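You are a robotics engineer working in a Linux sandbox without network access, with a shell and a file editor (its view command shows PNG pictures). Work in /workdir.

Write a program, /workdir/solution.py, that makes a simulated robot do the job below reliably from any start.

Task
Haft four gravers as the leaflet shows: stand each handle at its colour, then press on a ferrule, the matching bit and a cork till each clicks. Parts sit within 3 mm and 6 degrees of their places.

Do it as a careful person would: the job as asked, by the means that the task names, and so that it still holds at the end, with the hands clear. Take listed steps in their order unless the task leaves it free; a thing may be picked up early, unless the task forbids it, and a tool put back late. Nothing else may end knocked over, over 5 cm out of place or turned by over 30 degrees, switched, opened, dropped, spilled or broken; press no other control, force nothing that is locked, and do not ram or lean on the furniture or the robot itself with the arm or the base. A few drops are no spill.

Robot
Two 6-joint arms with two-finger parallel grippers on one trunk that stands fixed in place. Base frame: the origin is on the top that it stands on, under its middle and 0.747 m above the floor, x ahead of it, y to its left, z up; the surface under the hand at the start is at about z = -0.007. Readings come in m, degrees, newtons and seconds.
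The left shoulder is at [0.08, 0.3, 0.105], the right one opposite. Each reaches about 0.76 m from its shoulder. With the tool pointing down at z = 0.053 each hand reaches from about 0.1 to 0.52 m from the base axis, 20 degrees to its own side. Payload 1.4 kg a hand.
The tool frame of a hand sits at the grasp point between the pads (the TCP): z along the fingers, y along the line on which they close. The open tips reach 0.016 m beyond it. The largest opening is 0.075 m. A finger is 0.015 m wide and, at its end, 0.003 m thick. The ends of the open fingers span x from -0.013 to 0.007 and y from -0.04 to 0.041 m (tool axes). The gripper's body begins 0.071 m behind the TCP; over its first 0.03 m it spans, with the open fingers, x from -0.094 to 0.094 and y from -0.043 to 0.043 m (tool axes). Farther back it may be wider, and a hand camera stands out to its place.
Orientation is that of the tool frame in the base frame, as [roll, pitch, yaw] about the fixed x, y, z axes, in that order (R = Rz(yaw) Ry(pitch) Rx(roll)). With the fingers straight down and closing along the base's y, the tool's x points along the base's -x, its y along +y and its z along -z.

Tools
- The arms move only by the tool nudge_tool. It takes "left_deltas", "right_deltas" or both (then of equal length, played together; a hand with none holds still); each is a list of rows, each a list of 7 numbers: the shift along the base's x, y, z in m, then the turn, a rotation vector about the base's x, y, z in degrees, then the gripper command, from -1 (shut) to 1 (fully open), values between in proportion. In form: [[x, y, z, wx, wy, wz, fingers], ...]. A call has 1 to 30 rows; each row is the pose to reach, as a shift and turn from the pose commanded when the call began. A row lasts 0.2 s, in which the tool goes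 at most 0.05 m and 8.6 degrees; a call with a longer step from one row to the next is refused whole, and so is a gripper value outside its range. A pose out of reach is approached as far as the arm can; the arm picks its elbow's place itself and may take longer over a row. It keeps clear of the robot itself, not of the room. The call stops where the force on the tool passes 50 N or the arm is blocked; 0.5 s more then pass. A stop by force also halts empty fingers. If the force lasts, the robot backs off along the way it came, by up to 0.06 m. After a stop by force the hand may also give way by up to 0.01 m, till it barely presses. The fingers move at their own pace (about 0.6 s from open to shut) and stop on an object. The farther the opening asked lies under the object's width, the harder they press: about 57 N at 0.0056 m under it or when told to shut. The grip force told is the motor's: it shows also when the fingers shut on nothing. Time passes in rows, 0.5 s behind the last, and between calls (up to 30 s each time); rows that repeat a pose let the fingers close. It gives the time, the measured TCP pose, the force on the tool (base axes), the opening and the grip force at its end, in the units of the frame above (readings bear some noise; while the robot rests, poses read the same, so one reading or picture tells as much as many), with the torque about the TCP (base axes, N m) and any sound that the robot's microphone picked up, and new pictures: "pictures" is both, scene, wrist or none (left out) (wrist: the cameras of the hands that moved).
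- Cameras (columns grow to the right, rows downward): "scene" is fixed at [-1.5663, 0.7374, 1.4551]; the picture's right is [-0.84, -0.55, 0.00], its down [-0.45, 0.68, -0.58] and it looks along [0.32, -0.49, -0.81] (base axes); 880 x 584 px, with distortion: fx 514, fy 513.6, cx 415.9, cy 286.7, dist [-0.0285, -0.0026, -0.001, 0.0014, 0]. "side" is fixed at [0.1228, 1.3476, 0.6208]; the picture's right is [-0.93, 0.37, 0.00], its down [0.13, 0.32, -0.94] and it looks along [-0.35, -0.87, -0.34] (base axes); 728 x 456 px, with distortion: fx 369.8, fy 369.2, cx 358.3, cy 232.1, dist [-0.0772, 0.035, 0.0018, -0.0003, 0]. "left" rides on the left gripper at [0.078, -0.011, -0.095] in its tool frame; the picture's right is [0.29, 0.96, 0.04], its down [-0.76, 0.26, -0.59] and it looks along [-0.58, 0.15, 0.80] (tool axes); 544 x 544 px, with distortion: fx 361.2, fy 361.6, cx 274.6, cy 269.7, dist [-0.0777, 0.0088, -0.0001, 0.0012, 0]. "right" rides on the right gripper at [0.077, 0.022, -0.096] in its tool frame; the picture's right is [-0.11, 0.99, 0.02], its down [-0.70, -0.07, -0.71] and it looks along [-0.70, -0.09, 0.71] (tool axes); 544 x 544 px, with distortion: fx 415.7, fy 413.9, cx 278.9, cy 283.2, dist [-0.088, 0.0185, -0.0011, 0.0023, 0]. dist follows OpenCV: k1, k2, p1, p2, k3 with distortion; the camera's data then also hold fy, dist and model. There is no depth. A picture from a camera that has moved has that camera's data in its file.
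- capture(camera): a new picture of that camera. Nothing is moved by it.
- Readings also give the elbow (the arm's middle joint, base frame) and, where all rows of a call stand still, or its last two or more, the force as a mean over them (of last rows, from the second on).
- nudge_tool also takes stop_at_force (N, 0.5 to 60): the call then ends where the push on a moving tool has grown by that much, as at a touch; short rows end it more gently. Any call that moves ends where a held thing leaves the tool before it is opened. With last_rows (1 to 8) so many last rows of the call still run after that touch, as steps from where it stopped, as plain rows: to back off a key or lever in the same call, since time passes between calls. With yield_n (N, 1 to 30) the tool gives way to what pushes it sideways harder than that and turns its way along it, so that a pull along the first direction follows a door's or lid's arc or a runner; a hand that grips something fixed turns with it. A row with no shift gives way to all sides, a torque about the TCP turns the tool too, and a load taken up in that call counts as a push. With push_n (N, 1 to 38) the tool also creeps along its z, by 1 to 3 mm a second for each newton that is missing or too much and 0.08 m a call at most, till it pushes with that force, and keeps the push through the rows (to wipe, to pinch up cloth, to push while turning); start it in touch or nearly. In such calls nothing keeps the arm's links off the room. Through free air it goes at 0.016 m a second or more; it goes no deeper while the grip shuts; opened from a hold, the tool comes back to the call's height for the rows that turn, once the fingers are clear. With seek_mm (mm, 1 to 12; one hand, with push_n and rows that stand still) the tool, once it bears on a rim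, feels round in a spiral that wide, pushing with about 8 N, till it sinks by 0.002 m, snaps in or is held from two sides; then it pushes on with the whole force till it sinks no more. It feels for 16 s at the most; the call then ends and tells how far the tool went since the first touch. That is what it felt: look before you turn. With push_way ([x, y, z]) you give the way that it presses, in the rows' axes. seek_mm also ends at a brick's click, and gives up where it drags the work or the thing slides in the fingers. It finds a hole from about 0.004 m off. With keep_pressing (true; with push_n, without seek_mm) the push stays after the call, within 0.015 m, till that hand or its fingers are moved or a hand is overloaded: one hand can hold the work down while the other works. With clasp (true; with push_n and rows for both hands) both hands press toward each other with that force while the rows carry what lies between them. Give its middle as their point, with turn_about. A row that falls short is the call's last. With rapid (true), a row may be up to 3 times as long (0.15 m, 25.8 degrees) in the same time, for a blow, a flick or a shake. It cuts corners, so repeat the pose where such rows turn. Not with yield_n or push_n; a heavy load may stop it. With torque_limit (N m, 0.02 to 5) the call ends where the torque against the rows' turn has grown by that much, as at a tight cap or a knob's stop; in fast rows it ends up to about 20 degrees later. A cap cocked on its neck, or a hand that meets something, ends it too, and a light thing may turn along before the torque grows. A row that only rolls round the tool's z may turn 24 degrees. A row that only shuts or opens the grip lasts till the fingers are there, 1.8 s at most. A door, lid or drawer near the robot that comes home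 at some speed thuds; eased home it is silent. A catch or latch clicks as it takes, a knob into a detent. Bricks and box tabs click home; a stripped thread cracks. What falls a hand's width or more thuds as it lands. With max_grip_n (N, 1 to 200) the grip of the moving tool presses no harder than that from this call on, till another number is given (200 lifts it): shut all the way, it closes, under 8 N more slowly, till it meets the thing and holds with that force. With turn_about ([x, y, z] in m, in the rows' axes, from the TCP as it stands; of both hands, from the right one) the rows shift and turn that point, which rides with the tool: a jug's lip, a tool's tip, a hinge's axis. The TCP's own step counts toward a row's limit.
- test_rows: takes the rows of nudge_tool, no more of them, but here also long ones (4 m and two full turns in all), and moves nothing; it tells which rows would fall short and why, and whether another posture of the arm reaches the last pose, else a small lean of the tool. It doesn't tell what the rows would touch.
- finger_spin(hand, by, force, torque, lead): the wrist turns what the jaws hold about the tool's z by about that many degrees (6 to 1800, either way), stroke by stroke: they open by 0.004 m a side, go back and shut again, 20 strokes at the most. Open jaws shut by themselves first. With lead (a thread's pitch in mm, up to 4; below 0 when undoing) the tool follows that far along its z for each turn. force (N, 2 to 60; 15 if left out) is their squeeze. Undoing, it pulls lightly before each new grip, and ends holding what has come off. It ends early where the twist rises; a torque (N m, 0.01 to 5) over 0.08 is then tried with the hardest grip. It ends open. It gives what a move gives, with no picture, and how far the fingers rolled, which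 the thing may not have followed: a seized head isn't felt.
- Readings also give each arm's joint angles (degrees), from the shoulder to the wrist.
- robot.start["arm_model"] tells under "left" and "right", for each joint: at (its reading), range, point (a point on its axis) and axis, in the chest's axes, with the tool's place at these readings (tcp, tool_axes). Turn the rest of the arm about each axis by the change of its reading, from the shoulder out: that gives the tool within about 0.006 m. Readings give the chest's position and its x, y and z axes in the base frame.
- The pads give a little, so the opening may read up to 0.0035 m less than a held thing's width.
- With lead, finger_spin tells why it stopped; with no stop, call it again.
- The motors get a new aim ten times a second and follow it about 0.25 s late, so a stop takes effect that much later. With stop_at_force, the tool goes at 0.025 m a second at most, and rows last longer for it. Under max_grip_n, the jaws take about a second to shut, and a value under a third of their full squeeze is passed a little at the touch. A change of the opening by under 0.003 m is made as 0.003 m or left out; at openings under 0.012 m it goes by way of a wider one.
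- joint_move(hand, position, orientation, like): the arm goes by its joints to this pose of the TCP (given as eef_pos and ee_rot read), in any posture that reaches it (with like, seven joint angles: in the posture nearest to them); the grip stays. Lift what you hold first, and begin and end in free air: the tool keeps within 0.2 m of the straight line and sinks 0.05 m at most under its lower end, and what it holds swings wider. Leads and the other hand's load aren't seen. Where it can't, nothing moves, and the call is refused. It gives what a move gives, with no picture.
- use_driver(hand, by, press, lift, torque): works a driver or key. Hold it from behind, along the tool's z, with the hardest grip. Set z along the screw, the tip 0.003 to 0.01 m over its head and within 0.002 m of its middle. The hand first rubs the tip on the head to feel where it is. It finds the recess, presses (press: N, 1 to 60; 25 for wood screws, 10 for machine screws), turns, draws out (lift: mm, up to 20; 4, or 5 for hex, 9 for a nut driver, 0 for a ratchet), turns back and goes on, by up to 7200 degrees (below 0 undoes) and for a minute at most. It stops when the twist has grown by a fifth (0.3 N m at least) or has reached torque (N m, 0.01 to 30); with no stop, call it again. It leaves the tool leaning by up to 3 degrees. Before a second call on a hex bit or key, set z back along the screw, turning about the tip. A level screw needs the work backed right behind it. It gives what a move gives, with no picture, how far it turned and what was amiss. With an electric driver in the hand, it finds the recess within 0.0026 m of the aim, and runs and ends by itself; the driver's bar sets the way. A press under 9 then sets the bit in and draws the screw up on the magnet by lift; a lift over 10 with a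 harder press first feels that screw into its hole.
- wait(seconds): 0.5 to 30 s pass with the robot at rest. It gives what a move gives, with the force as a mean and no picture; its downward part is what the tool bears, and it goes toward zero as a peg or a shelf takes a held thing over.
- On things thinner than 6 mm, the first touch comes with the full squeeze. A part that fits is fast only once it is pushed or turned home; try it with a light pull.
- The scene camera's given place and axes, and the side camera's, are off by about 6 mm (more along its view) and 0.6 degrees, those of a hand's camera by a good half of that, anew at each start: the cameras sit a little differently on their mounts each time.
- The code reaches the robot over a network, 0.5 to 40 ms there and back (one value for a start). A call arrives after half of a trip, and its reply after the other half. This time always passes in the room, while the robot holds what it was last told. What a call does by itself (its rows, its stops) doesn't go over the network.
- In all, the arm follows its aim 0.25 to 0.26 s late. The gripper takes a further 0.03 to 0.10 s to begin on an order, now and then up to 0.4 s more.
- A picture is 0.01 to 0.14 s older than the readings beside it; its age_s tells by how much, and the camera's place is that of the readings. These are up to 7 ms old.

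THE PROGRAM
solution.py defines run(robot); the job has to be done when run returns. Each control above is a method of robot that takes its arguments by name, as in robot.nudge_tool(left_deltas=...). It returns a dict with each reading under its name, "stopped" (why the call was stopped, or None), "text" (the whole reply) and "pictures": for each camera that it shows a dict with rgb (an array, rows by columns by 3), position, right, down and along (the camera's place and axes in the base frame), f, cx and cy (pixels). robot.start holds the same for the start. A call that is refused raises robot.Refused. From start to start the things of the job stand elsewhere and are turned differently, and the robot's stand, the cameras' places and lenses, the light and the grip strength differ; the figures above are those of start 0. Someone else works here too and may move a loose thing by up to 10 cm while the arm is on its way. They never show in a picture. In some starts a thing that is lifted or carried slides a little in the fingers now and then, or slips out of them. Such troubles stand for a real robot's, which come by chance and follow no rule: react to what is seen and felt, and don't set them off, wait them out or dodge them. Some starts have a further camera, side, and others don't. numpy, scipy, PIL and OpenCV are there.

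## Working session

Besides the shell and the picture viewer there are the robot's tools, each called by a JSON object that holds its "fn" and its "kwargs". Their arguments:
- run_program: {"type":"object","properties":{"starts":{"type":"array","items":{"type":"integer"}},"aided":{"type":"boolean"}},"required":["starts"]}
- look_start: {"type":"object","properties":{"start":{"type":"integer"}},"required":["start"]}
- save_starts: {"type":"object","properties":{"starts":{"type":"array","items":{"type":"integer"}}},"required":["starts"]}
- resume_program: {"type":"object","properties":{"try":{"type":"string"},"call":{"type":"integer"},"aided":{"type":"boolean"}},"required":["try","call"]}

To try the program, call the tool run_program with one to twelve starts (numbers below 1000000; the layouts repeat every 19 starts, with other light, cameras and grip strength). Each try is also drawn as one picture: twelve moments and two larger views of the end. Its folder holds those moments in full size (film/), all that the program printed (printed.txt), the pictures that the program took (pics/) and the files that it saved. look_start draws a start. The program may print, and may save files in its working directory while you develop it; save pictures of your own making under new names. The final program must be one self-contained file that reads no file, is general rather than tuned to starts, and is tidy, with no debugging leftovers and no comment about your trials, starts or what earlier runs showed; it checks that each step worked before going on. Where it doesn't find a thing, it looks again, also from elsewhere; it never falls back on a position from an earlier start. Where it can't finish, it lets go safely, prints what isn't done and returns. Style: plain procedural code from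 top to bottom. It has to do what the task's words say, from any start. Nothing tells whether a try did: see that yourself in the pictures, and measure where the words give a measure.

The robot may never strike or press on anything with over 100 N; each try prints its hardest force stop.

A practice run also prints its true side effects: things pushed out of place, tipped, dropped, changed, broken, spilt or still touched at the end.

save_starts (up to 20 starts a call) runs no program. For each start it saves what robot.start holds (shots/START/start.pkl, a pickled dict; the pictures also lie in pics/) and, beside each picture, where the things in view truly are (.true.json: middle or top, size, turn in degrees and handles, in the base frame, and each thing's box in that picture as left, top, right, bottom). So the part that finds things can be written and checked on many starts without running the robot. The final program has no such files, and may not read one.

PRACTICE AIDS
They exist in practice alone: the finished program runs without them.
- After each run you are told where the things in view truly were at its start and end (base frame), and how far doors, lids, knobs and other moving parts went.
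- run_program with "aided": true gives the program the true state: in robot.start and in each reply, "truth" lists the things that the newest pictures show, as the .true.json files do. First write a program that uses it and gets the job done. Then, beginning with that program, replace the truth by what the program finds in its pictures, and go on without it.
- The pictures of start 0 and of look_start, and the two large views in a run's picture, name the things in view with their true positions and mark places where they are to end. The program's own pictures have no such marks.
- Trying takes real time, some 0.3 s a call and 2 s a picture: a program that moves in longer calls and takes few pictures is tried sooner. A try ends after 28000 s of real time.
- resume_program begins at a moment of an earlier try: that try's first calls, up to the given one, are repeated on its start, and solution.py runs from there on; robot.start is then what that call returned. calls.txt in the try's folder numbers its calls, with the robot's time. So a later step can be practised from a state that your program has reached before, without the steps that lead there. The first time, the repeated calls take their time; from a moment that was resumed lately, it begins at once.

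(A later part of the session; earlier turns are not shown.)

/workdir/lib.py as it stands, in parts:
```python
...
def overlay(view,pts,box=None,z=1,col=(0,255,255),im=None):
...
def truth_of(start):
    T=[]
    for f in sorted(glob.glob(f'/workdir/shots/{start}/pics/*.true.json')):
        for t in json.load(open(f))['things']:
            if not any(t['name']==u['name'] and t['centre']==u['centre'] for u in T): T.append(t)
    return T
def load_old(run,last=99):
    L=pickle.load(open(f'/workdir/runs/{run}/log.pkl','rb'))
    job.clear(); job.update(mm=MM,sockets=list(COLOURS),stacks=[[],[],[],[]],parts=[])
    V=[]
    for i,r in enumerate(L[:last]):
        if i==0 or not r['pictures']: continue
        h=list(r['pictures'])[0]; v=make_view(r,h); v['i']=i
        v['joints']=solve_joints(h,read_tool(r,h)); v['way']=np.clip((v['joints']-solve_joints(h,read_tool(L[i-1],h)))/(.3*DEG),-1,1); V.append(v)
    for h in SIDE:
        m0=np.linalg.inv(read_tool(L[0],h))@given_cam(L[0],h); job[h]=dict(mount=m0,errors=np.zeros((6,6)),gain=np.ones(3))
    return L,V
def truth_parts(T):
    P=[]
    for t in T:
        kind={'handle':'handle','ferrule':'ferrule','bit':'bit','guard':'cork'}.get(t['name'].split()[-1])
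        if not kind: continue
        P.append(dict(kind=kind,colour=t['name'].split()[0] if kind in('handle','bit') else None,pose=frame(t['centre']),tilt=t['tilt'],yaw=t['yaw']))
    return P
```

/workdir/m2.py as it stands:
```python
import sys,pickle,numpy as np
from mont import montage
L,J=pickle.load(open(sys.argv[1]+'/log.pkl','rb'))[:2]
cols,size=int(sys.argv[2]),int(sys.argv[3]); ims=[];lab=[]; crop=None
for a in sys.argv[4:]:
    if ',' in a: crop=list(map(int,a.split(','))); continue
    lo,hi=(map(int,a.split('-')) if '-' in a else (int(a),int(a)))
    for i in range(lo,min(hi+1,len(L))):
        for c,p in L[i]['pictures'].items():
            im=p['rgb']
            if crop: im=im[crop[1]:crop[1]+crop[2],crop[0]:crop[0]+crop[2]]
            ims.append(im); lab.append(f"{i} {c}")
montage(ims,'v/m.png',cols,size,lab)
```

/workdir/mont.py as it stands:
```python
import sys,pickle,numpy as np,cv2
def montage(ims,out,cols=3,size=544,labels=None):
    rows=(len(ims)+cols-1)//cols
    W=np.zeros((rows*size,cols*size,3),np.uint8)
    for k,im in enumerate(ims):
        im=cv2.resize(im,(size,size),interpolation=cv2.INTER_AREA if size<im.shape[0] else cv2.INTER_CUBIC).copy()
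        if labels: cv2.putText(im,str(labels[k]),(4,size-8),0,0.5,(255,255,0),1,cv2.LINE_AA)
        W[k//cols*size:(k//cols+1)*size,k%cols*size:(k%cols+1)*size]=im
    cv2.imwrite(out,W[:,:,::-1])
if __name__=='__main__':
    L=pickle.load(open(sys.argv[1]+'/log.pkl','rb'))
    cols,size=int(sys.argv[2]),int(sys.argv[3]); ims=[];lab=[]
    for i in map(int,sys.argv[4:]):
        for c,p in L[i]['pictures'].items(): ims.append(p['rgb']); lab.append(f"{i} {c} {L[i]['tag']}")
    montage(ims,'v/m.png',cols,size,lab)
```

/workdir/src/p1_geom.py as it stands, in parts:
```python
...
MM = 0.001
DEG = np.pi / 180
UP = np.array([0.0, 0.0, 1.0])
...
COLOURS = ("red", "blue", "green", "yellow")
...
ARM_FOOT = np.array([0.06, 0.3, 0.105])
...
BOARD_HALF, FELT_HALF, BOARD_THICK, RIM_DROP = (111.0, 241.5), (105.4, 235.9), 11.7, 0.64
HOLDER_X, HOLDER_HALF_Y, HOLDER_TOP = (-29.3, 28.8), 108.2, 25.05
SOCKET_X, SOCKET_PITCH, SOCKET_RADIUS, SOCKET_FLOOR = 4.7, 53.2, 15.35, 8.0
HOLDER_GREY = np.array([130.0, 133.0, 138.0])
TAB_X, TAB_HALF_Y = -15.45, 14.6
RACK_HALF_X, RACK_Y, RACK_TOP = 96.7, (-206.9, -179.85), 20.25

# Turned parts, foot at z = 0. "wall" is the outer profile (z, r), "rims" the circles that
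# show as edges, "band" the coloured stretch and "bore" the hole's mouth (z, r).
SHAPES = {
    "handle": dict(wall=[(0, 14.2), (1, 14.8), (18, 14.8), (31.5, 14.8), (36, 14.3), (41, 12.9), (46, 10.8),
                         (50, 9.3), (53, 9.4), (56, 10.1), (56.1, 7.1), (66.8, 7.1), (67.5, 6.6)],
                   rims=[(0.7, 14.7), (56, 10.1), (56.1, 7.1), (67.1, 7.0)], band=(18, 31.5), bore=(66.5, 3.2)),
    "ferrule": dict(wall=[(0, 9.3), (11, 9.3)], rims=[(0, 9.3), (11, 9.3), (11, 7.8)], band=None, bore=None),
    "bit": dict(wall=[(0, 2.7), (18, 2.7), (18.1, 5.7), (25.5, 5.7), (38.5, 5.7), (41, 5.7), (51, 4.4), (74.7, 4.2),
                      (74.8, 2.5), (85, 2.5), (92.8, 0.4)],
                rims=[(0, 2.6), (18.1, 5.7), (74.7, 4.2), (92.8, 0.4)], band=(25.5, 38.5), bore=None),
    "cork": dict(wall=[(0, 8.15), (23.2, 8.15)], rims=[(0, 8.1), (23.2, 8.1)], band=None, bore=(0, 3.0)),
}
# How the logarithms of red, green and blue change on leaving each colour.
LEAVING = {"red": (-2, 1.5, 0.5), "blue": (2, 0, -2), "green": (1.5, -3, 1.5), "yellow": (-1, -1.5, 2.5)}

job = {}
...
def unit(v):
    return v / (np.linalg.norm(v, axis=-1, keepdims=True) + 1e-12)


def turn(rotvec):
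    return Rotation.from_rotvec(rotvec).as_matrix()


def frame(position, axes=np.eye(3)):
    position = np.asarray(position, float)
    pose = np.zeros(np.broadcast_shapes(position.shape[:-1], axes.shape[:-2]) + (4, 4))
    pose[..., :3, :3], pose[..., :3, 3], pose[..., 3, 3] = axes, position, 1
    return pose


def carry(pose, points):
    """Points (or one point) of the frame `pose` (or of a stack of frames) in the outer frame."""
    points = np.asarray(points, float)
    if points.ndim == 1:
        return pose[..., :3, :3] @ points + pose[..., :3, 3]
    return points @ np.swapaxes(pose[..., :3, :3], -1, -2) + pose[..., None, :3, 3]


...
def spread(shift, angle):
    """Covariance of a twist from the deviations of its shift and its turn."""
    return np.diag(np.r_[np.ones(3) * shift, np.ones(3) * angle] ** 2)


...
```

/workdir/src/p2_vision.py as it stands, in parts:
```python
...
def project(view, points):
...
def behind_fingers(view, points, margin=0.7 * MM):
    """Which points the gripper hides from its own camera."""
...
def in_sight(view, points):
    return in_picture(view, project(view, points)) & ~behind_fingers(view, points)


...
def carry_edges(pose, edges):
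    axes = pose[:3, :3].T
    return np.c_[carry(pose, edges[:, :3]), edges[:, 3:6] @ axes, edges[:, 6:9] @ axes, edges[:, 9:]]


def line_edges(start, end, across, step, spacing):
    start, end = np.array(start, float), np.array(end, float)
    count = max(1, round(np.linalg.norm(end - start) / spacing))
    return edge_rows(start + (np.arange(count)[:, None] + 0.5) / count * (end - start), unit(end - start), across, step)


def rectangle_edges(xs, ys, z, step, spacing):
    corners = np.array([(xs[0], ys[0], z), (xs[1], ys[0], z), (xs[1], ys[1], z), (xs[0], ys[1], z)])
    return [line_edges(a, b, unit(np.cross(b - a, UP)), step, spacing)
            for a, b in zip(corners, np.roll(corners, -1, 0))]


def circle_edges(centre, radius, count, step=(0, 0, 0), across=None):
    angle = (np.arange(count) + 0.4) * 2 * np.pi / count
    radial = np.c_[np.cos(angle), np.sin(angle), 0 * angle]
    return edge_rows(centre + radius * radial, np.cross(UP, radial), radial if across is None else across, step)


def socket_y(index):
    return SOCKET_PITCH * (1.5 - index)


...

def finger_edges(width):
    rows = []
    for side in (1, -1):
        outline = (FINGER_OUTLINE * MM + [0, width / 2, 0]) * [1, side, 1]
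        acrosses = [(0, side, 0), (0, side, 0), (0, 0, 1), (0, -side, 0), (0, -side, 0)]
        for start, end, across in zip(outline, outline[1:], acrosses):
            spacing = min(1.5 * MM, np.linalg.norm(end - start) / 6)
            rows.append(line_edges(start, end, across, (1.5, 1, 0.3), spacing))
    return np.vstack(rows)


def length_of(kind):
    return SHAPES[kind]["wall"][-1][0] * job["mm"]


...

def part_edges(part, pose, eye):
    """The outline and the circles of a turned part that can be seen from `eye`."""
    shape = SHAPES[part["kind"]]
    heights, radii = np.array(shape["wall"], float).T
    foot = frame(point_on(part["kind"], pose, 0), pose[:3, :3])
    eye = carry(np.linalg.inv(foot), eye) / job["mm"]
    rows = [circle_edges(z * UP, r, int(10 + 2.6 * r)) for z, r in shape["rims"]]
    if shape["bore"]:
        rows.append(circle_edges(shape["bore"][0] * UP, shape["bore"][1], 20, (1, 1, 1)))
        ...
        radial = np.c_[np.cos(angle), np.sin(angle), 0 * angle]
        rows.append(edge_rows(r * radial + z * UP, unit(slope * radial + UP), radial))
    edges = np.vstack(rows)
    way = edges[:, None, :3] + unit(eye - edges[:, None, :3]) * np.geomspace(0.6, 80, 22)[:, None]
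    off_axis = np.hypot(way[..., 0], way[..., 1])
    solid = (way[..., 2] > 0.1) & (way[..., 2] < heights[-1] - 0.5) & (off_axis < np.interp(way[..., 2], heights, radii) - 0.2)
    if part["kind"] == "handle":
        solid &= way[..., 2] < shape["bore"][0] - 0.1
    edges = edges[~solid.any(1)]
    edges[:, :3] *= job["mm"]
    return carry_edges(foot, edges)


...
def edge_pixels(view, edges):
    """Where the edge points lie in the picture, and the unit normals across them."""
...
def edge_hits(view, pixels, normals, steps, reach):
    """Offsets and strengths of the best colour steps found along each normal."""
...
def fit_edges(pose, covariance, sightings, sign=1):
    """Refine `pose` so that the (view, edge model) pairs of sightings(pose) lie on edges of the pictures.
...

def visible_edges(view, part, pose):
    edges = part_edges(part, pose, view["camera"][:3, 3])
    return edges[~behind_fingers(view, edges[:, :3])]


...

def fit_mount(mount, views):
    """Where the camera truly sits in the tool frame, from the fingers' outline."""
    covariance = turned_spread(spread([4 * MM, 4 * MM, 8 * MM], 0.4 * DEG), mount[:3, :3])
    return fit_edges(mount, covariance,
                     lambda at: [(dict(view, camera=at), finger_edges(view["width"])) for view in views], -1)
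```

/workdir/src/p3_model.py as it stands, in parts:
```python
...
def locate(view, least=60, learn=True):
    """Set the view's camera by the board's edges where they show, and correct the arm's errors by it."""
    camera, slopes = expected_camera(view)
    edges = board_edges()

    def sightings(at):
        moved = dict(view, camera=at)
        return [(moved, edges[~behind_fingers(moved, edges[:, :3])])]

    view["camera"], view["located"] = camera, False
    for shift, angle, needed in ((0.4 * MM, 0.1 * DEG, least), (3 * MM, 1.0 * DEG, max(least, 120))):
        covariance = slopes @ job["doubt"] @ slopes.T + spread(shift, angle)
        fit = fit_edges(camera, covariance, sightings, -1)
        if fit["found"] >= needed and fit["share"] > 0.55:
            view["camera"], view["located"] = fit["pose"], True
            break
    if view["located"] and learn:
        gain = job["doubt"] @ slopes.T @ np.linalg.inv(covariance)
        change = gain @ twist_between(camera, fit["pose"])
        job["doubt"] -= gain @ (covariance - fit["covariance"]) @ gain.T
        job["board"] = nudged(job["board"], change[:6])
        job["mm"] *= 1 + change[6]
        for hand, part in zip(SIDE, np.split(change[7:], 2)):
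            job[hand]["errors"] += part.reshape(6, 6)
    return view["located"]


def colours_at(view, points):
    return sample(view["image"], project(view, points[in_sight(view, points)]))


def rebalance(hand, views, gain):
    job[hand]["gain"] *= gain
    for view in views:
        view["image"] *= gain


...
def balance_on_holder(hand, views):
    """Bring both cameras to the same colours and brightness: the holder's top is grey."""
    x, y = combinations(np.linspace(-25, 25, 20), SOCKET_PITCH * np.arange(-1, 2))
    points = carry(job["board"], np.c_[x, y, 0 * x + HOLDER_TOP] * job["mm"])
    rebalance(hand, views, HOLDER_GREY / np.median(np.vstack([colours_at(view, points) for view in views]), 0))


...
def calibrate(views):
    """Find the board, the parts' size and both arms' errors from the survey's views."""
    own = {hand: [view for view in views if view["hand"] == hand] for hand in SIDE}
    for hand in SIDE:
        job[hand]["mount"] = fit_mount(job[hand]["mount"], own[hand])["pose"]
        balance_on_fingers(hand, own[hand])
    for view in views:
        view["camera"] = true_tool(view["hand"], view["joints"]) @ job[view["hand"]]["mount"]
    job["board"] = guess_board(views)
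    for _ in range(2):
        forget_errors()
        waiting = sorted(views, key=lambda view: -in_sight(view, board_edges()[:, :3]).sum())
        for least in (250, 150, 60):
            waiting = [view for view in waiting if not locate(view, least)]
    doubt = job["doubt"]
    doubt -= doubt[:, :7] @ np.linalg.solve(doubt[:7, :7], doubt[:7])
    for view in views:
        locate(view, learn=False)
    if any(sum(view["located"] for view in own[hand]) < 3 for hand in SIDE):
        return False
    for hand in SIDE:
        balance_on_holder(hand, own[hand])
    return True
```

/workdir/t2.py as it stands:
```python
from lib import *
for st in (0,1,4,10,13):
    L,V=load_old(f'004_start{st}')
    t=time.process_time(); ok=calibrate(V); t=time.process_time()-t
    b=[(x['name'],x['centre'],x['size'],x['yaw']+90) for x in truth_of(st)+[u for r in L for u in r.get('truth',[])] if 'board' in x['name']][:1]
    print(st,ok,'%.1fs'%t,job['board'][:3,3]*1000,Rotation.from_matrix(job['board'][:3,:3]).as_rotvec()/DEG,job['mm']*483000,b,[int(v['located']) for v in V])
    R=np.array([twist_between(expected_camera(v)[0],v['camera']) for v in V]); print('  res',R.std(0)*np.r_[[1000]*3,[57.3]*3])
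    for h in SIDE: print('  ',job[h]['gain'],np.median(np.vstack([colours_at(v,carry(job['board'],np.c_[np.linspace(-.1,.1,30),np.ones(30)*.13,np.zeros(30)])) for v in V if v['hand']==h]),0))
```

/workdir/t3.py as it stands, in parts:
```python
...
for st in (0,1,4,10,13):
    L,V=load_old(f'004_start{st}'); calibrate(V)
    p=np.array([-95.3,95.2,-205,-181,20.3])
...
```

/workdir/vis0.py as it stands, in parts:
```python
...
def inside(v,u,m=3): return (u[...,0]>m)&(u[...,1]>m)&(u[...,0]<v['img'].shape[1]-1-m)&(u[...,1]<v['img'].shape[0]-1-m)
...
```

```bash
cd /workdir && for s in 19 38; do grep -h -A1 "trimmed\|snap" runs/008_start$s/say.txt | grep -v "^--" | cut -c1-120; done; python m2.py runs/008_start0 4 380 100,60,340 107 126 129 143 150 152 164 167
```

```text
40 trimmed [ 0.72 -0.41  4.26]
41 lowered [-0.01  0.32 -2.59] [-0.5  0.6  0.4]
69 trimmed [ 0.47 -0.37  4.4 ]
70 lowered [-0.    0.13 -4.68] [-0.6  0.5 -0.6]
73    !! None ['heard: snap']
73 push 2 [  1.64  -1.37 -11.7    1.08  12.97   0.08] [-2.9, 1.5, 9.3] [0.05, 0.11, -0.03] [-0.    1.42  1.45 -0.87 -0.2
103 trimmed [0.2  0.1  5.05]
104 lowered [ 0.2  -0.15 -4.59] [-1.  -0.9  0.1]
109    !! None ['heard: snap']
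109 push 6 [  0.66   0.35 -18.29   4.23  -4.28   3.71] [1.4, 0.1, 4.0] [0.07, -0.02, 0.01] [0.01 1.8  1.68 2.3  0.43 0.0
140 trimmed [-0.6   0.39  4.81]
141 lowered [ 0.72 -0.3  -5.17] [-0.6 -0.2  0. ]
147    !! None ['heard: snap']
147 push 10 [  1.85  -0.23 -18.49   7.5    0.75   3.88] [0.5, 0.6, 10.7] [0.04, 0.02, -0.02] [ 0.12  2.04  2.75  3.32  2
41 trimmed [ 0.77 -0.77  4.94]
42 lowered [-0.06  0.   -1.71] [-0.9  1.2 -0.3]
68 trimmed [0.19 0.02 4.3 ]
69 lowered [-0.23  0.51 -2.66] [0.2 0.3 0.4]
79    !! None ['heard: snap']
79 push 26 [ -4.43   2.43 -20.8   18.52  28.95   4.96] [-0.7, 1.3, 25.8] [-0.12, -0.19, -0.02] [ 0.07  6.7   6.03 10.92 
111 trimmed [0.3  0.06 3.05]
112 lowered [ 0.18 -0.42 -4.56] [-1.1 -0.6  0.7]
119    !! None ['heard: snap']
119 push 14 [  0.83   0.11 -20.   -23.73  15.63  -2.47] [0.4, 0.1, 14.2] [0.13, -0.08, 0.04] [-0.14  4.58  3.51  6.16  0
148 trimmed [-0.55  0.25  3.86]
149 lowered [ 0.48 -0.46 -4.27] [0.7 0.1 0.9]
155    !! None ['heard: snap']
155 push 10 [  1.46  -0.91 -16.94  -1.63   5.55   3.28] [0.4, 0.4, 11.1] [-0.07, 0.05, -0.01] [-0.06  2.37  2.24  3.43  
```

View /workdir/v/m.png

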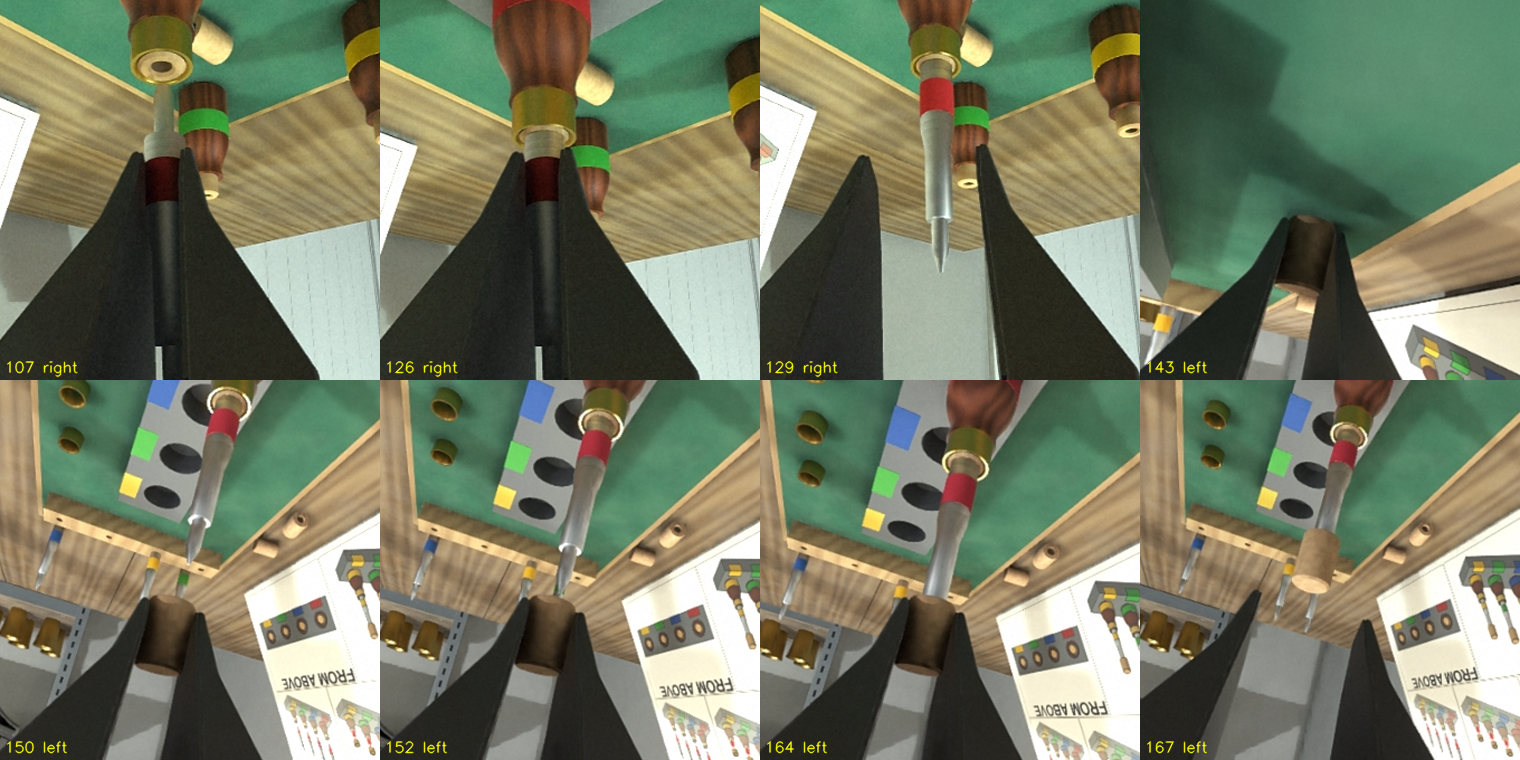

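```bash
cd /workdir && python - <<'E'
import pickle,numpy as np,cv2
from mont import montage
L=pickle.load(open('runs/005_start0/log.pkl','rb'))
ims=[];lab=[]
for i,r in enumerate(L):
    if i and 'left' in r['pictures']: ims.append(r['pictures']['left']['rgb']); lab.append(f"{i} {r['right_joint angles']}")
print(lab)
ims=ims[:4];lab=lab[:4]
for s in (0,3,7,12):
    r=pickle.load(open(f'shots/{s}/start.pkl','rb')); c='side' if 'side' in r['pictures'] else 'scene'; p=r['pictures'][c]
    d=np.array([.25,0,.1])-p['position']; u=np.array([d@p['right'],d@p['down']])/(d@p['along'])*p['f']+[p['cx'],p['cy']]; w=.65*p['f']/(d@p['along'])
    z=200/w; ims.append(cv2.warpAffine(p['rgb'],np.array([[z,0,200-u[0]*z],[0,z,200-u[1]*z]]),(400,400),flags=cv2.INTER_CUBIC)); lab.append(f'{s} {c}')
montage(ims,'v/m.png',4,400,lab)
from lib import *
names=set()
for s in range(19):
    T=truth_of(s); names|={t['name'] for t in T}
    print(s,[(t['name'][-5:],t['centre'],t['size'],t['yaw']) for t in T if 'leaflet' in t['name'] or 'board' in t['name']])
print(names)
E
```

```text
['5 [39.0, 11.4, 0.0, 90.7, 71.2, 95.8, 38.4]', '7 [39.0, 11.4, 0.0, 90.6, 71.2, 95.9, 38.4]', '9 [46.5, 16.6, 0.0, 84.1, 78.9, 90.5, -43.1]', '11 [46.5, 16.6, 0.0, 84.2, 78.9, 90.5, -43.2]', '13 [40.7, -7.0, 0.0, 112.1, 45.7, 88.2, -4.6]', '15 [33.7, 12.1, 0.0, 90.2, 77.4, 89.5, 72.9]', '17 [-15.8, -13.5, 0.0, 105.1, 78.3, 87.8, -15.4]']
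0 [('board', [0.344, -0.007, 0.009], [0.483, 0.222, 0.032], -81.0)]
1 [('board', [0.312, -0.039, 0.012], [0.473, 0.218, 0.031], -77.0), ('aflet', [0.569, -0.031, 0.129], [0.42, 0.193, 0.265], -77.0)]
2 [('aflet', [0.565, -0.025, 0.129], [0.42, 0.193, 0.265], -85.0), ('board', [0.288, 0.016, 0.011], [0.463, 0.213, 0.031], -86.0)]
3 [('board', [0.257, -0.074, 0.011], [0.476, 0.219, 0.031], -87.0), ('aflet', [0.532, -0.045, 0.128], [0.42, 0.193, 0.265], -90.0)]
4 []
5 [('board', [0.316, 0.0, 0.006], [0.471, 0.217, 0.031], -96.0), ('aflet', [0.59, 0.002, 0.123], [0.42, 0.193, 0.265], -90.0)]
6 [('aflet', [0.552, -0.088, 0.126], [0.42, 0.193, 0.265], -82.0), ('board', [0.283, -0.073, 0.009], [0.479, 0.22, 0.032], -84.0)]
7 [('board', [0.32, -0.05, 0.01], [0.475, 0.218, 0.031], -76.0)]
8 [('board', [0.331, -0.016, 0.014], [0.464, 0.213, 0.031], -90.0), ('aflet', [0.612, 0.026, 0.131], [0.42, 0.193, 0.265], -92.0)]
9 [('aflet', [0.57, 0.046, 0.131], [0.42, 0.193, 0.265], -87.0), ('board', [0.283, 0.05, 0.015], [0.499, 0.23, 0.033], -86.0)]
10 []
11 []
12 [('board', [0.332, -0.069, 0.01], [0.49, 0.225, 0.032], -92.0), ('aflet', [0.624, -0.098, 0.126], [0.42, 0.193, 0.265], -93.0)]
13 [('aflet', [0.56, -0.144, 0.132], [0.42, 0.193, 0.265], -97.0), ('board', [0.288, -0.109, 0.015], [0.466, 0.214, 0.031], -97.0)]
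14 [('board', [0.324, -0.073, 0.014], [0.482, 0.222, 0.032], -88.0), ('aflet', [0.599, -0.036, 0.13], [0.42, 0.193, 0.265], -89.0)]
15 [('aflet', [0.609, -0.071, 0.129], [0.42, 0.193, 0.265], -82.0), ('board', [0.315, 0.0, 0.012], [0.471, 0.216, 0.031], -85.0)]
16 [('board', [0.335, 0.019, 0.008], [0.484, 0.223, 0.032], -93.0), ('aflet', [0.601, -0.014, 0.124], [0.42, 0.193, 0.265], -90.0)]
17 [('aflet', [0.616, -0.075, 0.123], [0.42, 0.193, 0.265], -80.0), ('board', [0.315, 0.01, 0.007], [0.479, 0.22, 0.032], -80.0)]
18 [('board', [0.301, 0.028, 0.007], [0.47, 0.216, 0.031], -76.0), ('aflet', [0.572, 0.012, 0.124], [0.42, 0.193, 0.265], -73.0)]
{'yellow banded bit', 'green banded handle', 'red tape gun', 'address label', 'graver leaflet', 'label feeder', 'red banded handle', 'blue banded handle', 'green banded bit', 'iron hafting holder', 'teal lamp box', 'yellow banded handle', 'blue banded bit', 'cork guard', 'red bell box', 'red banded bit', 'brass ferrule', 'graver parts board'}
```

View /workdir/v/m.png

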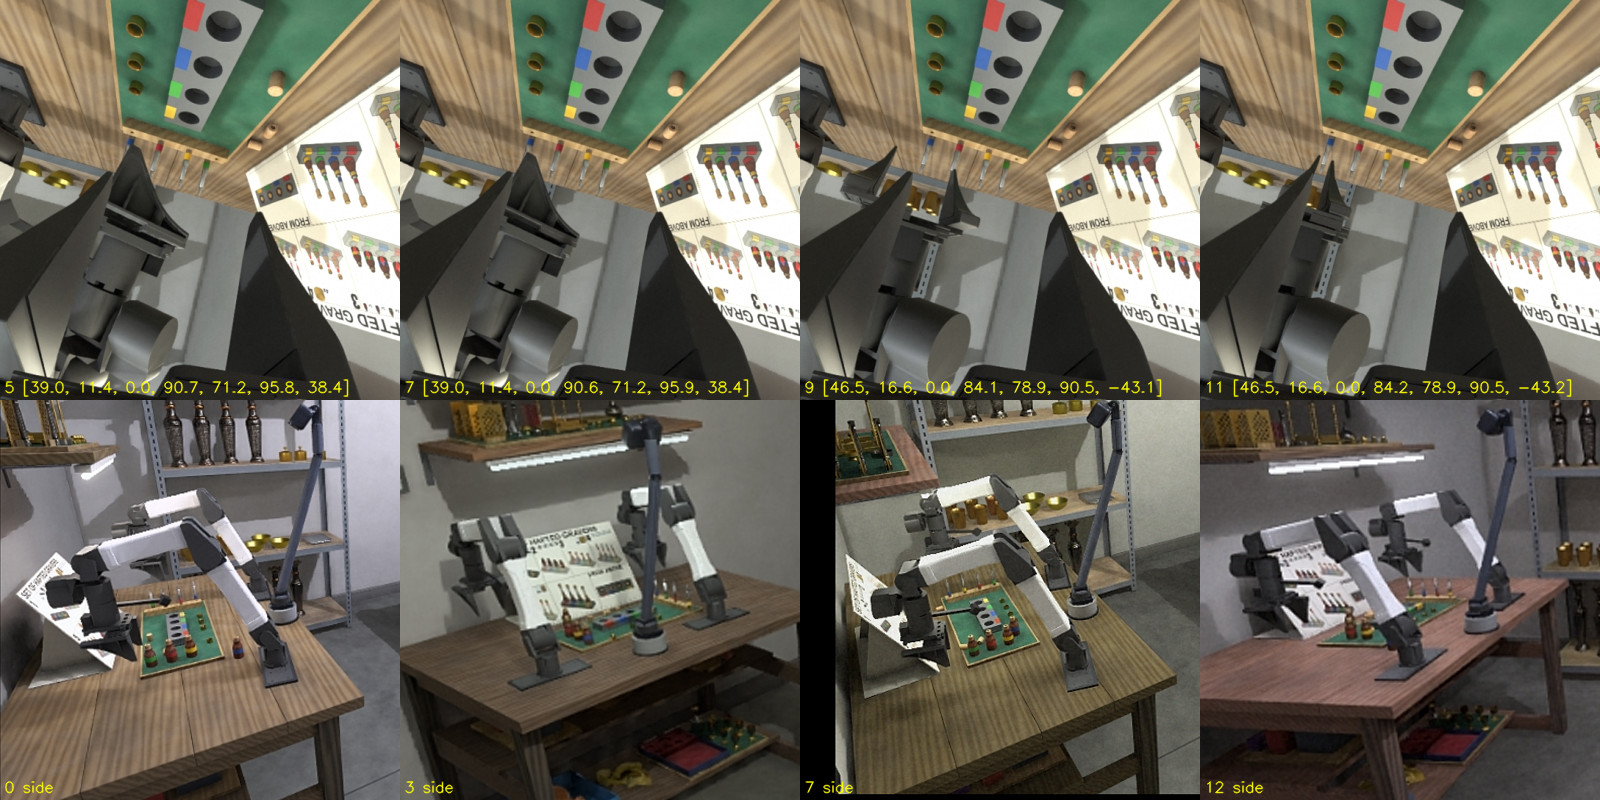

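```bash
cd /workdir && cat > t6.py <<'E'
from lib import *
print({t['name']:t['centre'] for s in range(19) for t in truth_of(s) if t['name'].split()[-1] in('gun','label','feeder','box')})
def face(p):
    x,y,yaw,sl,hw,z0=p
    T=frame([x,y,job['board'][2,3]-11.7*job['mm']+z0],turn(yaw*UP)@turn([0,-sl,0]))
    return carry_edges(T,np.vstack([line_edges([0,hw,0],[0,-hw,0],(-1,0,0),(0,-1,-2),hw/40),line_edges([0,hw,0],[.25,hw,0],(0,1,0),(0,-1,-2),.005),line_edges([0,-hw,0],[.25,-hw,0],(0,-1,0),(0,-1,-2),.005)]))
ims=[]
for st,c in ((0,(.624,-.035,7)),(1,(.565,-.019,14.4)),(13,(.561,-.155,-8.7))):
    L,V=load_old(f'004_start{st}'); calibrate(V); yaw=c[2]*DEG
    p=np.array([c[0]-.0945*np.cos(yaw),c[1]-.0945*np.sin(yaw),yaw,56*DEG,.21,.002])
    for reach in (25,15,10,6,3,3):
        J=[];R=[]
        for v in V:
            if not v['located']: continue
            E=face(p); k=in_sight(v,E[:,:3])
            if k.sum()<5: continue
            u,n=edge_pixels(v,E[k]); off,s=edge_hits(v,u,n,E[k,9:],reach); r=off[:,0]; w=(s[:,0]>0)/(1+(r/reach*3)**2)
            J.append(np.stack([((project(v,face(p+d*1e-5)[k,:3])-u)*n).sum(1)/1e-5 for d in np.eye(6)],1)*w[:,None]); R.append(r*w)
        p=p+np.linalg.lstsq(np.vstack(J),np.concatenate(R))[0]
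    print(st,p*[1000,1000,57.3,57.3,1000,1000])
    if st==0:
        for k in (3,6,13,14): E=face(p); ims.append(overlay(V[k],E[in_sight(V[k],E[:,:3]),:3]))
montage(ims,'v/m.png',4,400)
E
python t6.py
```

```text
{'label feeder': [0.264, 0.377, -0.23], 'red tape gun': [0.448, -0.333, -0.238], 'teal lamp box': [0.478, 0.305, -0.238], 'red bell box': [0.46, 0.405, -0.222], 'address label': [0.274, 0.368, -0.187]}
0 [527.88 -44.18   6.71  60.04 210.45   5.6 ]
1 [472.02 -40.47  14.09  60.11 210.57   5.66]
13 [ 466.14 -138.85   -8.7    60.25  210.17    5.22]
```

```bash
cd /workdir && python - <<'E'
s=open('src/p1_geom.py').read()
s=s.replace('''
# Turned parts, foot at z = 0. "wall" is the outer profile (z, r), "rims" the circles that
# show as edges, "band" the coloured stretch and "bore" the hole's mouth (z, r).
''','''LEAFLET_HALF, LEAFLET_LENGTH, LEAFLET_SLOPE, LEAFLET_LIFT = 0.2104, 0.297, 60 * DEG, 0.0055

# Turned parts, foot at z = 0. "wall" is the outer profile (z, r), "rims" the circles that show as
# edges, "band" the coloured stretch, "bore" the hole's mouth (z, r) and "hull" the cylinders round
# the part (z, z, r). Its foot meets the graver at "mouth" over the felt and is home at "seat";
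# "press" is the most force it gets.
''')
s=s.replace('''band=(18, 31.5), bore=(66.5, 3.2)),''','''band=(18, 31.5), bore=(66.5, 3.2),
                   hull=[(0, 40, 14.8), (40, 56.1, 11), (56.1, 67.5, 7.1)], mouth=HOLDER_TOP, seat=8.1, press=0),''')
s=s.replace('''(11, 7.8)], band=None, bore=None),''','''(11, 7.8)], band=None, bore=None,
                    hull=[(0, 11, 9.3)], mouth=75.6, seat=64.2, press=42),''')
s=s.replace('''band=(25.5, 38.5), bore=None),''','''band=(25.5, 38.5), bore=None,
                hull=[(0, 18, 2.7), (18, 47, 5.7), (47, 92.8, 4.3)], mouth=75.6, seat=57.6, press=36),''')
s=s.replace('''band=None, bore=(0, 3.0)),''','''band=None, bore=(0, 3.0),
                 hull=[(0, 23.2, 8.15)], mouth=150.4, seat=132.3, press=28),''')
s=s.replace('SOCKET_X, SOCKET_PITCH, SOCKET_RADIUS, SOCKET_FLOOR = 4.7, 53.2, 15.35, 8.0','SOCKET_X, SOCKET_PITCH, SOCKET_RADIUS = 4.7, 53.2, 15.35')
s+='''

# ---------------------------------------------------------------- the things on the table
# A solid is a box (pose, half sizes) widened in its x and y by a radius, so a cylinder is one too.

def length_of(kind):
    return SHAPES[kind]["wall"][-1][0] * job["mm"]


def radius_of(kind):
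    return max(r for _, r in SHAPES[kind]["wall"]) * job["mm"]


def point_on(kind, pose, height):
    """The point of a part's axis `height` mm over its foot. A part's frame lies in its middle."""
    return pose[..., :3, 3] + pose[..., :3, 2] * (height * job["mm"] - length_of(kind) / 2)


def socket_y(index):
    return SOCKET_PITCH * (1.5 - index)


def seat_pose(kind, index):
    foot = carry(job["holder"], np.array([SOCKET_X, socket_y(index), SHAPES[kind]["seat"]]) * job["mm"])
    return frame(foot + length_of(kind) / 2 * UP)


def table_height():
    return job["board"][2, 3] - BOARD_THICK * job["mm"]


def ground_height(points):
    on_board = (np.abs(carry(np.linalg.inv(job["board"]), points)[..., :2]) < np.array(BOARD_HALF) * job["mm"]).all(-1)
    return np.where(on_board, job["board"][2, 3], table_height())


def box_solid(pose, spans, scale=1.0):
    low, high = np.array(spans).T * scale
    return pose @ frame((low + high) / 2), (high - low) / 2 - [MM, MM, 0], MM


def fixed_solids():
    both, mm = np.array([-1, 1]), job["mm"]
    solids = [box_solid(np.eye(4), [2 * both, 2 * both, (-1, table_height())]),
              box_solid(job["board"], [both * BOARD_HALF[0], both * BOARD_HALF[1], (-50, 0)], mm),
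              box_solid(job["board"], [both * RACK_HALF_X, RACK_Y, (-50, RACK_TOP)], mm),
              box_solid(job["holder"], [HOLDER_X, both * HOLDER_HALF_Y, (-50, HOLDER_TOP)], mm),
              box_solid(job["leaflet"], [(-0.01, LEAFLET_LENGTH), both * LEAFLET_HALF, (-0.17, 0.002)]),
              (np.eye(4), 0.8 * UP, 0.05)]
    for side in both:
        foot = frame(ARM_FOOT * [1, side, 0])
        solids += [(foot, 0.14 * UP, 0.05), box_solid(foot, [0.04 * both, 0.1 * both, 0.012 * both])]
    return solids


def part_solids(kind, pose):
    return [(frame(point_on(kind, pose, (low + high) / 2), pose[:3, :3]), (high - low) / 2 * job["mm"] * UP, radius * job["mm"])
            for low, high, radius in SHAPES[kind]["hull"]]


def other_solids(*left_out):
    """The parts whose place is known, but for those left out."""
    return [solid for part in job["parts"] if part["pose"] is not None and not any(part is other for other in left_out)
            for solid in part_solids(part["kind"], part["pose"])]


def distances(solids, points, limit):
    """From each point to the nearest solid, up to `limit`; negative inside."""
    flat = points.reshape(-1, 3)
    nearest = np.full(len(flat), float(limit))
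    low, high = flat.min(0, initial=9) - limit, flat.max(0, initial=-9) + limit
    x, y, z = flat.T.copy()
    for pose, half, radius in solids:
        middle, extent = pose[:3, 3], np.abs(pose[:3, :3]) @ (half + [radius, radius, 0])
        if (middle + extent > low).all() and (middle - extent < high).all():
            near = np.flatnonzero((z < middle[2] + extent[2] + limit) & (np.abs(y - middle[1]) < extent[1] + limit))
            beyond = np.abs((flat[near] - middle) @ pose[:3, :3]) - half
            side = np.hypot(*np.maximum(beyond[:, :2], 0).T) - radius
            away = np.hypot(np.maximum(side, 0), np.maximum(beyond[:, 2], 0)) + np.minimum(np.maximum(side, beyond[:, 2]), 0)
            nearest[near] = np.minimum(nearest[near], away)
    return nearest.reshape(points.shape[:-1])


def hidden_by(solids, eyes, points):
    way = points[..., None, :] + (eyes - points)[..., None, :] * np.linspace(0.1, 0.9, 30)[:, None] ** 2
    return distances(solids, way, MM).min(-1) < 0
'''
s=s.replace('    x, y, z = flat.T.copy()\n','    y, z = flat.T[1:].copy()\n')
open('src/p1_geom.py','w').write(s)
s=open('src/p2_vision.py').read()
a=s.index('def length_of'); b=s.index('def part_edges'); s=s[:a]+s[b:]
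a=s.index('def socket_y'); b=s.index('def finger_edges')
s=s[:a]+'''def scaled_edges(pose, rows):
    edges = np.vstack(rows)
    edges[:, :3] *= job["mm"]
    return carry_edges(pose, edges)


def board_edges():
    both = np.array([-1, 1])
    rows = rectangle_edges(both * FELT_HALF[0], both * FELT_HALF[1], 0, (3, -3, 0), 5)
    rows += rectangle_edges(both * BOARD_HALF[0], both * BOARD_HALF[1], -RIM_DROP, (-2, -2, -1), 11)
    rows += rectangle_edges(both * RACK_HALF_X, RACK_Y, RACK_TOP, (-2, 0, 0), 8)
    return scaled_edges(job["board"], rows)


def holder_edges(pose):
    both = np.array([-1, 1])
    rows = rectangle_edges(HOLDER_X, both * HOLDER_HALF_Y, HOLDER_TOP, (-2, 0, -1), 5)
    for index, colour in enumerate(job["sockets"]):
        y = socket_y(index)
        rows += rectangle_edges((HOLDER_X[0], TAB_X), y + both * TAB_HALF_Y, HOLDER_TOP, LEAVING[colour], 4.5)[:3]
        if not job["stacks"][index]:
            rows.append(circle_edges([SOCKET_X, y, HOLDER_TOP], SOCKET_RADIUS, 24, (1.2, 1.2, 1.2)))
    return scaled_edges(pose, rows)


def leaflet_edges(pose):
    return carry_edges(pose, np.vstack(rectangle_edges((0, LEAFLET_LENGTH), (-LEAFLET_HALF, LEAFLET_HALF), 0, (0, -1, -2), 8 * MM)))


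'''+s[b:]
s=s.replace('''    edges = edges[~solid.any(1)]
    edges[:, :3] *= job["mm"]
    return carry_edges(foot, edges)''','''    return scaled_edges(foot, [edges[~solid.any(1)]])''')
a=s.index('def visible_edges'); b=s.index('def fit_mount')
s=s[:a]+'''def visible_edges(view, edges, solids):
    edges = edges[in_sight(view, edges[:, :3])]
    return view, edges[~hidden_by(solids, view["camera"][:3, 3], edges[:, :3])]


def fit_part(part, pose, covariance, views):
    solids = fixed_solids()[2:] + other_solids(part)
    return fit_edges(pose, covariance, lambda at: [
        visible_edges(view, part_edges(part, at, view["camera"][:3, 3]), solids) for view in views])


'''+s[b:]
open('src/p2_vision.py','w').write(s)
s=open('src/p1_geom.py').read()
s=s.replace('"yellow": (-1, -1.5, 2.5)}','"yellow": (-1, -1.5, 2.5),\n           None: (0, 0, 0)}')
open('src/p1_geom.py','w').write(s)
E
cat > t7.py <<'E'
from lib import *
J,V,P=pickle.load(open('d0.pkl','rb'))
import collections
for st in (0,1,4,10,13):
    L,V=load_old(f'004_start{st}'); job['parts']=[]
    calibrate(V); job['leaflet']=frame([2,0,0])
    out=collections.defaultdict(list)
    def lc(c): c=np.log(c+8); return np.c_[c[:,0]-c[:,1],c[:,2]-c[:,1],c[:,1]]
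    for p in truth_parts(truth_of(st)):
        if p['tilt']>10: continue
        vs=[v for v in V if v['located'] and in_sight(v,p['pose'][None,:3,3])[0]]
        f=fit_part(p,p['pose'],spread([5*MM,5*MM,1*MM],.5*DEG),sorted(vs,key=lambda v:np.linalg.norm(v['camera'][:3,3]-p['pose'][:3,3]))[:5])
        h={'handle':24.7,'bit':32,'cork':14,'ferrule':5}[p['kind']]; c=point_on(p['kind'],f['pose'],h)
        for v in vs:
            d=unit(v['camera'][:3,3]-c)
            if d[2]<.93: out[p['kind'],p['colour']].append(colours_at(v,(c+unit(d*[1,1,0])*radius_of(p['kind']))[None]))
    for i in range(4):
        for v in V: out['tab',i].append(colours_at(v,carry(job['board'],np.array([[-22,socket_y(i),25]])*job['mm'])))
    for n,q in (('felt',[-55,0,0]),('table',[-140,0,-11.7]),('rack',[0,-193,20]),('white',[215,0,10])):
        for v in V: out[n,0].append(colours_at(v,carry(job['board'],np.array([q])*job['mm'])))
    print(st,' | '.join('%s%s %.2f %.2f %.1f'%(k[0][:3],str(k[1])[0],*np.median(lc(np.vstack(c)),0)) for k,c in sorted(out.items(),key=str)))
E
python - <<'E'
s=open('/workdir/src/p3_model.py').read()
s=s.replace('''    edges = board_edges()

    def sightings(at):
        moved = dict(view, camera=at)
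        return [(moved, edges[~behind_fingers(moved, edges[:, :3])])]

    view["camera"], view["located"] = camera, False
''','''    edges = board_edges() if job["holder"] is None else np.vstack([board_edges(), holder_edges(job["holder"])])
    edges = edges[~hidden_by(other_solids(), camera[:3, 3], edges[:, :3])]
    view["camera"], view["located"] = camera, False
''').replace("fit_edges(camera, covariance, sightings, -1)","fit_edges(camera, covariance, lambda at: [visible_edges(dict(view, camera=at), edges, [])], -1)")
s=s.replace('''    for view in views:
        locate(view, learn=False)
''','''    job["holder"] = job["board"]
    for view in views:
        locate(view)
''').replace('points = carry(job["board"], np.c_[x, y, 0 * x + HOLDER_TOP]','points = carry(job["holder"], np.c_[x, y, 0 * x + HOLDER_TOP]').replace("(250, 150, 60)","(160, 110, 60)")
open('/workdir/src/p3_model.py','w').write(s)
s=open('/workdir/lib.py').read()
s=s.replace("sockets=list(COLOURS),","sockets=[None]*4,holder=None,")
open('/workdir/lib.py','w').write(s)
E
python t2.py | grep -v "^  "; python t7.py
```

```text
0 True 3.6s [344.3   -5.48   5.02] [-0.    0.    8.67] 481.8033587575625 [('graver parts board', [0.344, -0.007, 0.009], [0.483, 0.222, 0.032], 9.0)] [1, 1, 1, 1, 1, 1, 1, 1, 1, 1, 1, 1, 1, 1, 1, 1]
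1 True 3.5s [308.47 -32.84   6.97] [ 0.    0.   14.33] 473.70964704869255 [('graver parts board', [0.312, -0.039, 0.012], [0.473, 0.218, 0.031], 13.0)] [0, 1, 1, 1, 1, 0, 1, 1, 1, 1, 1, 1, 1, 1, 1, 1]
4 True 3.6s [299.6   55.71   6.52] [  0.     0.   -12.43] 468.567466878086 [] [1, 1, 1, 1, 1, 1, 1, 1, 1, 1, 1, 1, 1, 0, 1, 1]
10 True 3.4s [304.19 -41.55   8.03] [ 0.    0.   -1.79] 479.6007486839739 [] [1, 1, 1, 1, 1, 0, 1, 1, 1, 1, 1, 1, 1, 1, 1, 1]
13 True 3.5s [ 289.89 -111.64    9.18] [ 0.    0.   -8.71] 465.4310711792881 [('graver parts board', [0.288, -0.109, 0.015], [0.466, 0.214, 0.031], -7.0)] [0, 1, 1, 1, 1, 0, 1, 1, 1, 1, 1, 1, 1, 1, 1, 1]
0 bitb -0.55 0.70 4.3 | bitg -0.77 -0.93 4.5 | bitr 1.05 0.19 3.9 | bity 0.23 -1.72 4.9 | corN 0.15 -0.26 4.5 | fel0 -0.45 -0.14 4.7 | ferN -0.17 -0.72 4.2 | hang -0.73 -0.78 4.6 | hanr 0.93 0.12 3.5 | hany 0.19 -1.12 4.8 | rac0 0.09 -0.22 5.1 | tab0 0.70 0.01 4.5 | tab1 -0.31 0.47 4.8 | tab2 -0.54 -0.56 5.1 | tab3 0.05 -0.60 5.1 | tab0 0.13 -0.14 4.9 | whi0 -0.00 0.09 5.2
1 bitb -0.37 0.58 4.1 | bitg -0.77 -0.73 4.7 | bitr 0.99 -0.12 3.5 | bity 0.23 -1.20 4.4 | fel0 -0.40 -0.21 4.5 | ferN -0.05 -0.71 4.1 | hanb -0.43 0.55 4.1 | hang -0.68 -0.72 4.3 | hanr 0.88 -0.00 3.4 | hany 0.19 -1.04 4.8 | rac0 0.17 -0.20 5.0 | tab0 0.77 -0.10 4.5 | tab1 -0.28 0.49 4.7 | tab2 -0.58 -0.55 5.2 | tab3 -0.03 -0.59 5.4 | tab0 0.18 -0.11 4.5 | whi0 -0.01 -0.01 4.3
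4 bitb -0.38 0.53 4.2 | bitg -0.60 -0.90 4.2 | bitr 0.99 -0.05 3.9 | bity 0.24 -1.18 4.9 | corN 0.18 -0.35 4.2 | fel0 -0.44 -0.19 4.7 | ferN -0.22 -0.83 4.2 | hanb -0.42 0.53 4.0 | hanr 0.99 -0.04 3.6 | hany 0.36 -0.48 3.7 | rac0 0.17 -0.26 5.2 | tab0 0.89 -0.01 4.3 | tab1 -0.32 0.53 4.7 | tab2 -0.64 -0.64 5.2 | tab3 0.06 -0.75 5.3 | tab0 0.14 -0.14 4.9 | whi0 0.02 -0.03 5.3
10 bitb -0.22 0.39 4.4 | bitg -0.71 -0.85 4.7 | bitr 1.10 -0.18 3.6 | bity 0.32 -1.50 4.4 | fel0 -0.41 -0.19 4.7 | ferN -0.15 -0.87 4.3 | hanb -0.35 0.49 4.0 | hang -0.64 -0.80 4.5 | hanr 1.03 -0.02 3.5 | hany 0.22 -1.23 4.6 | rac0 0.14 -0.22 5.1 | tab0 0.85 -0.10 4.4 | tab1 -0.33 0.55 4.7 | tab2 -0.67 -0.71 5.2 | tab3 -0.06 -0.79 5.4 | tab0 0.29 -0.09 4.4 | whi0 0.02 -0.05 4.8
13 bitb -0.34 0.50 4.1 | bitg -0.68 -0.85 4.6 | bity 0.24 -1.43 4.8 | fel0 -0.40 -0.16 4.6 | ferN -0.10 -0.76 4.1 | hanb -0.33 0.53 3.8 | hang -0.69 -0.75 4.3 | hanr 0.93 -0.28 3.5 | hany 0.15 -1.57 4.6 | rac0 0.15 -0.30 5.0 | tab0 0.86 -0.12 4.4 | tab1 -0.37 0.58 4.7 | tab2 -0.70 -0.71 5.3 | tab3 -0.03 -0.90 5.3 | tab0 0.12 -0.31 4.5 | whi0 0.12 -0.23 4.5
```

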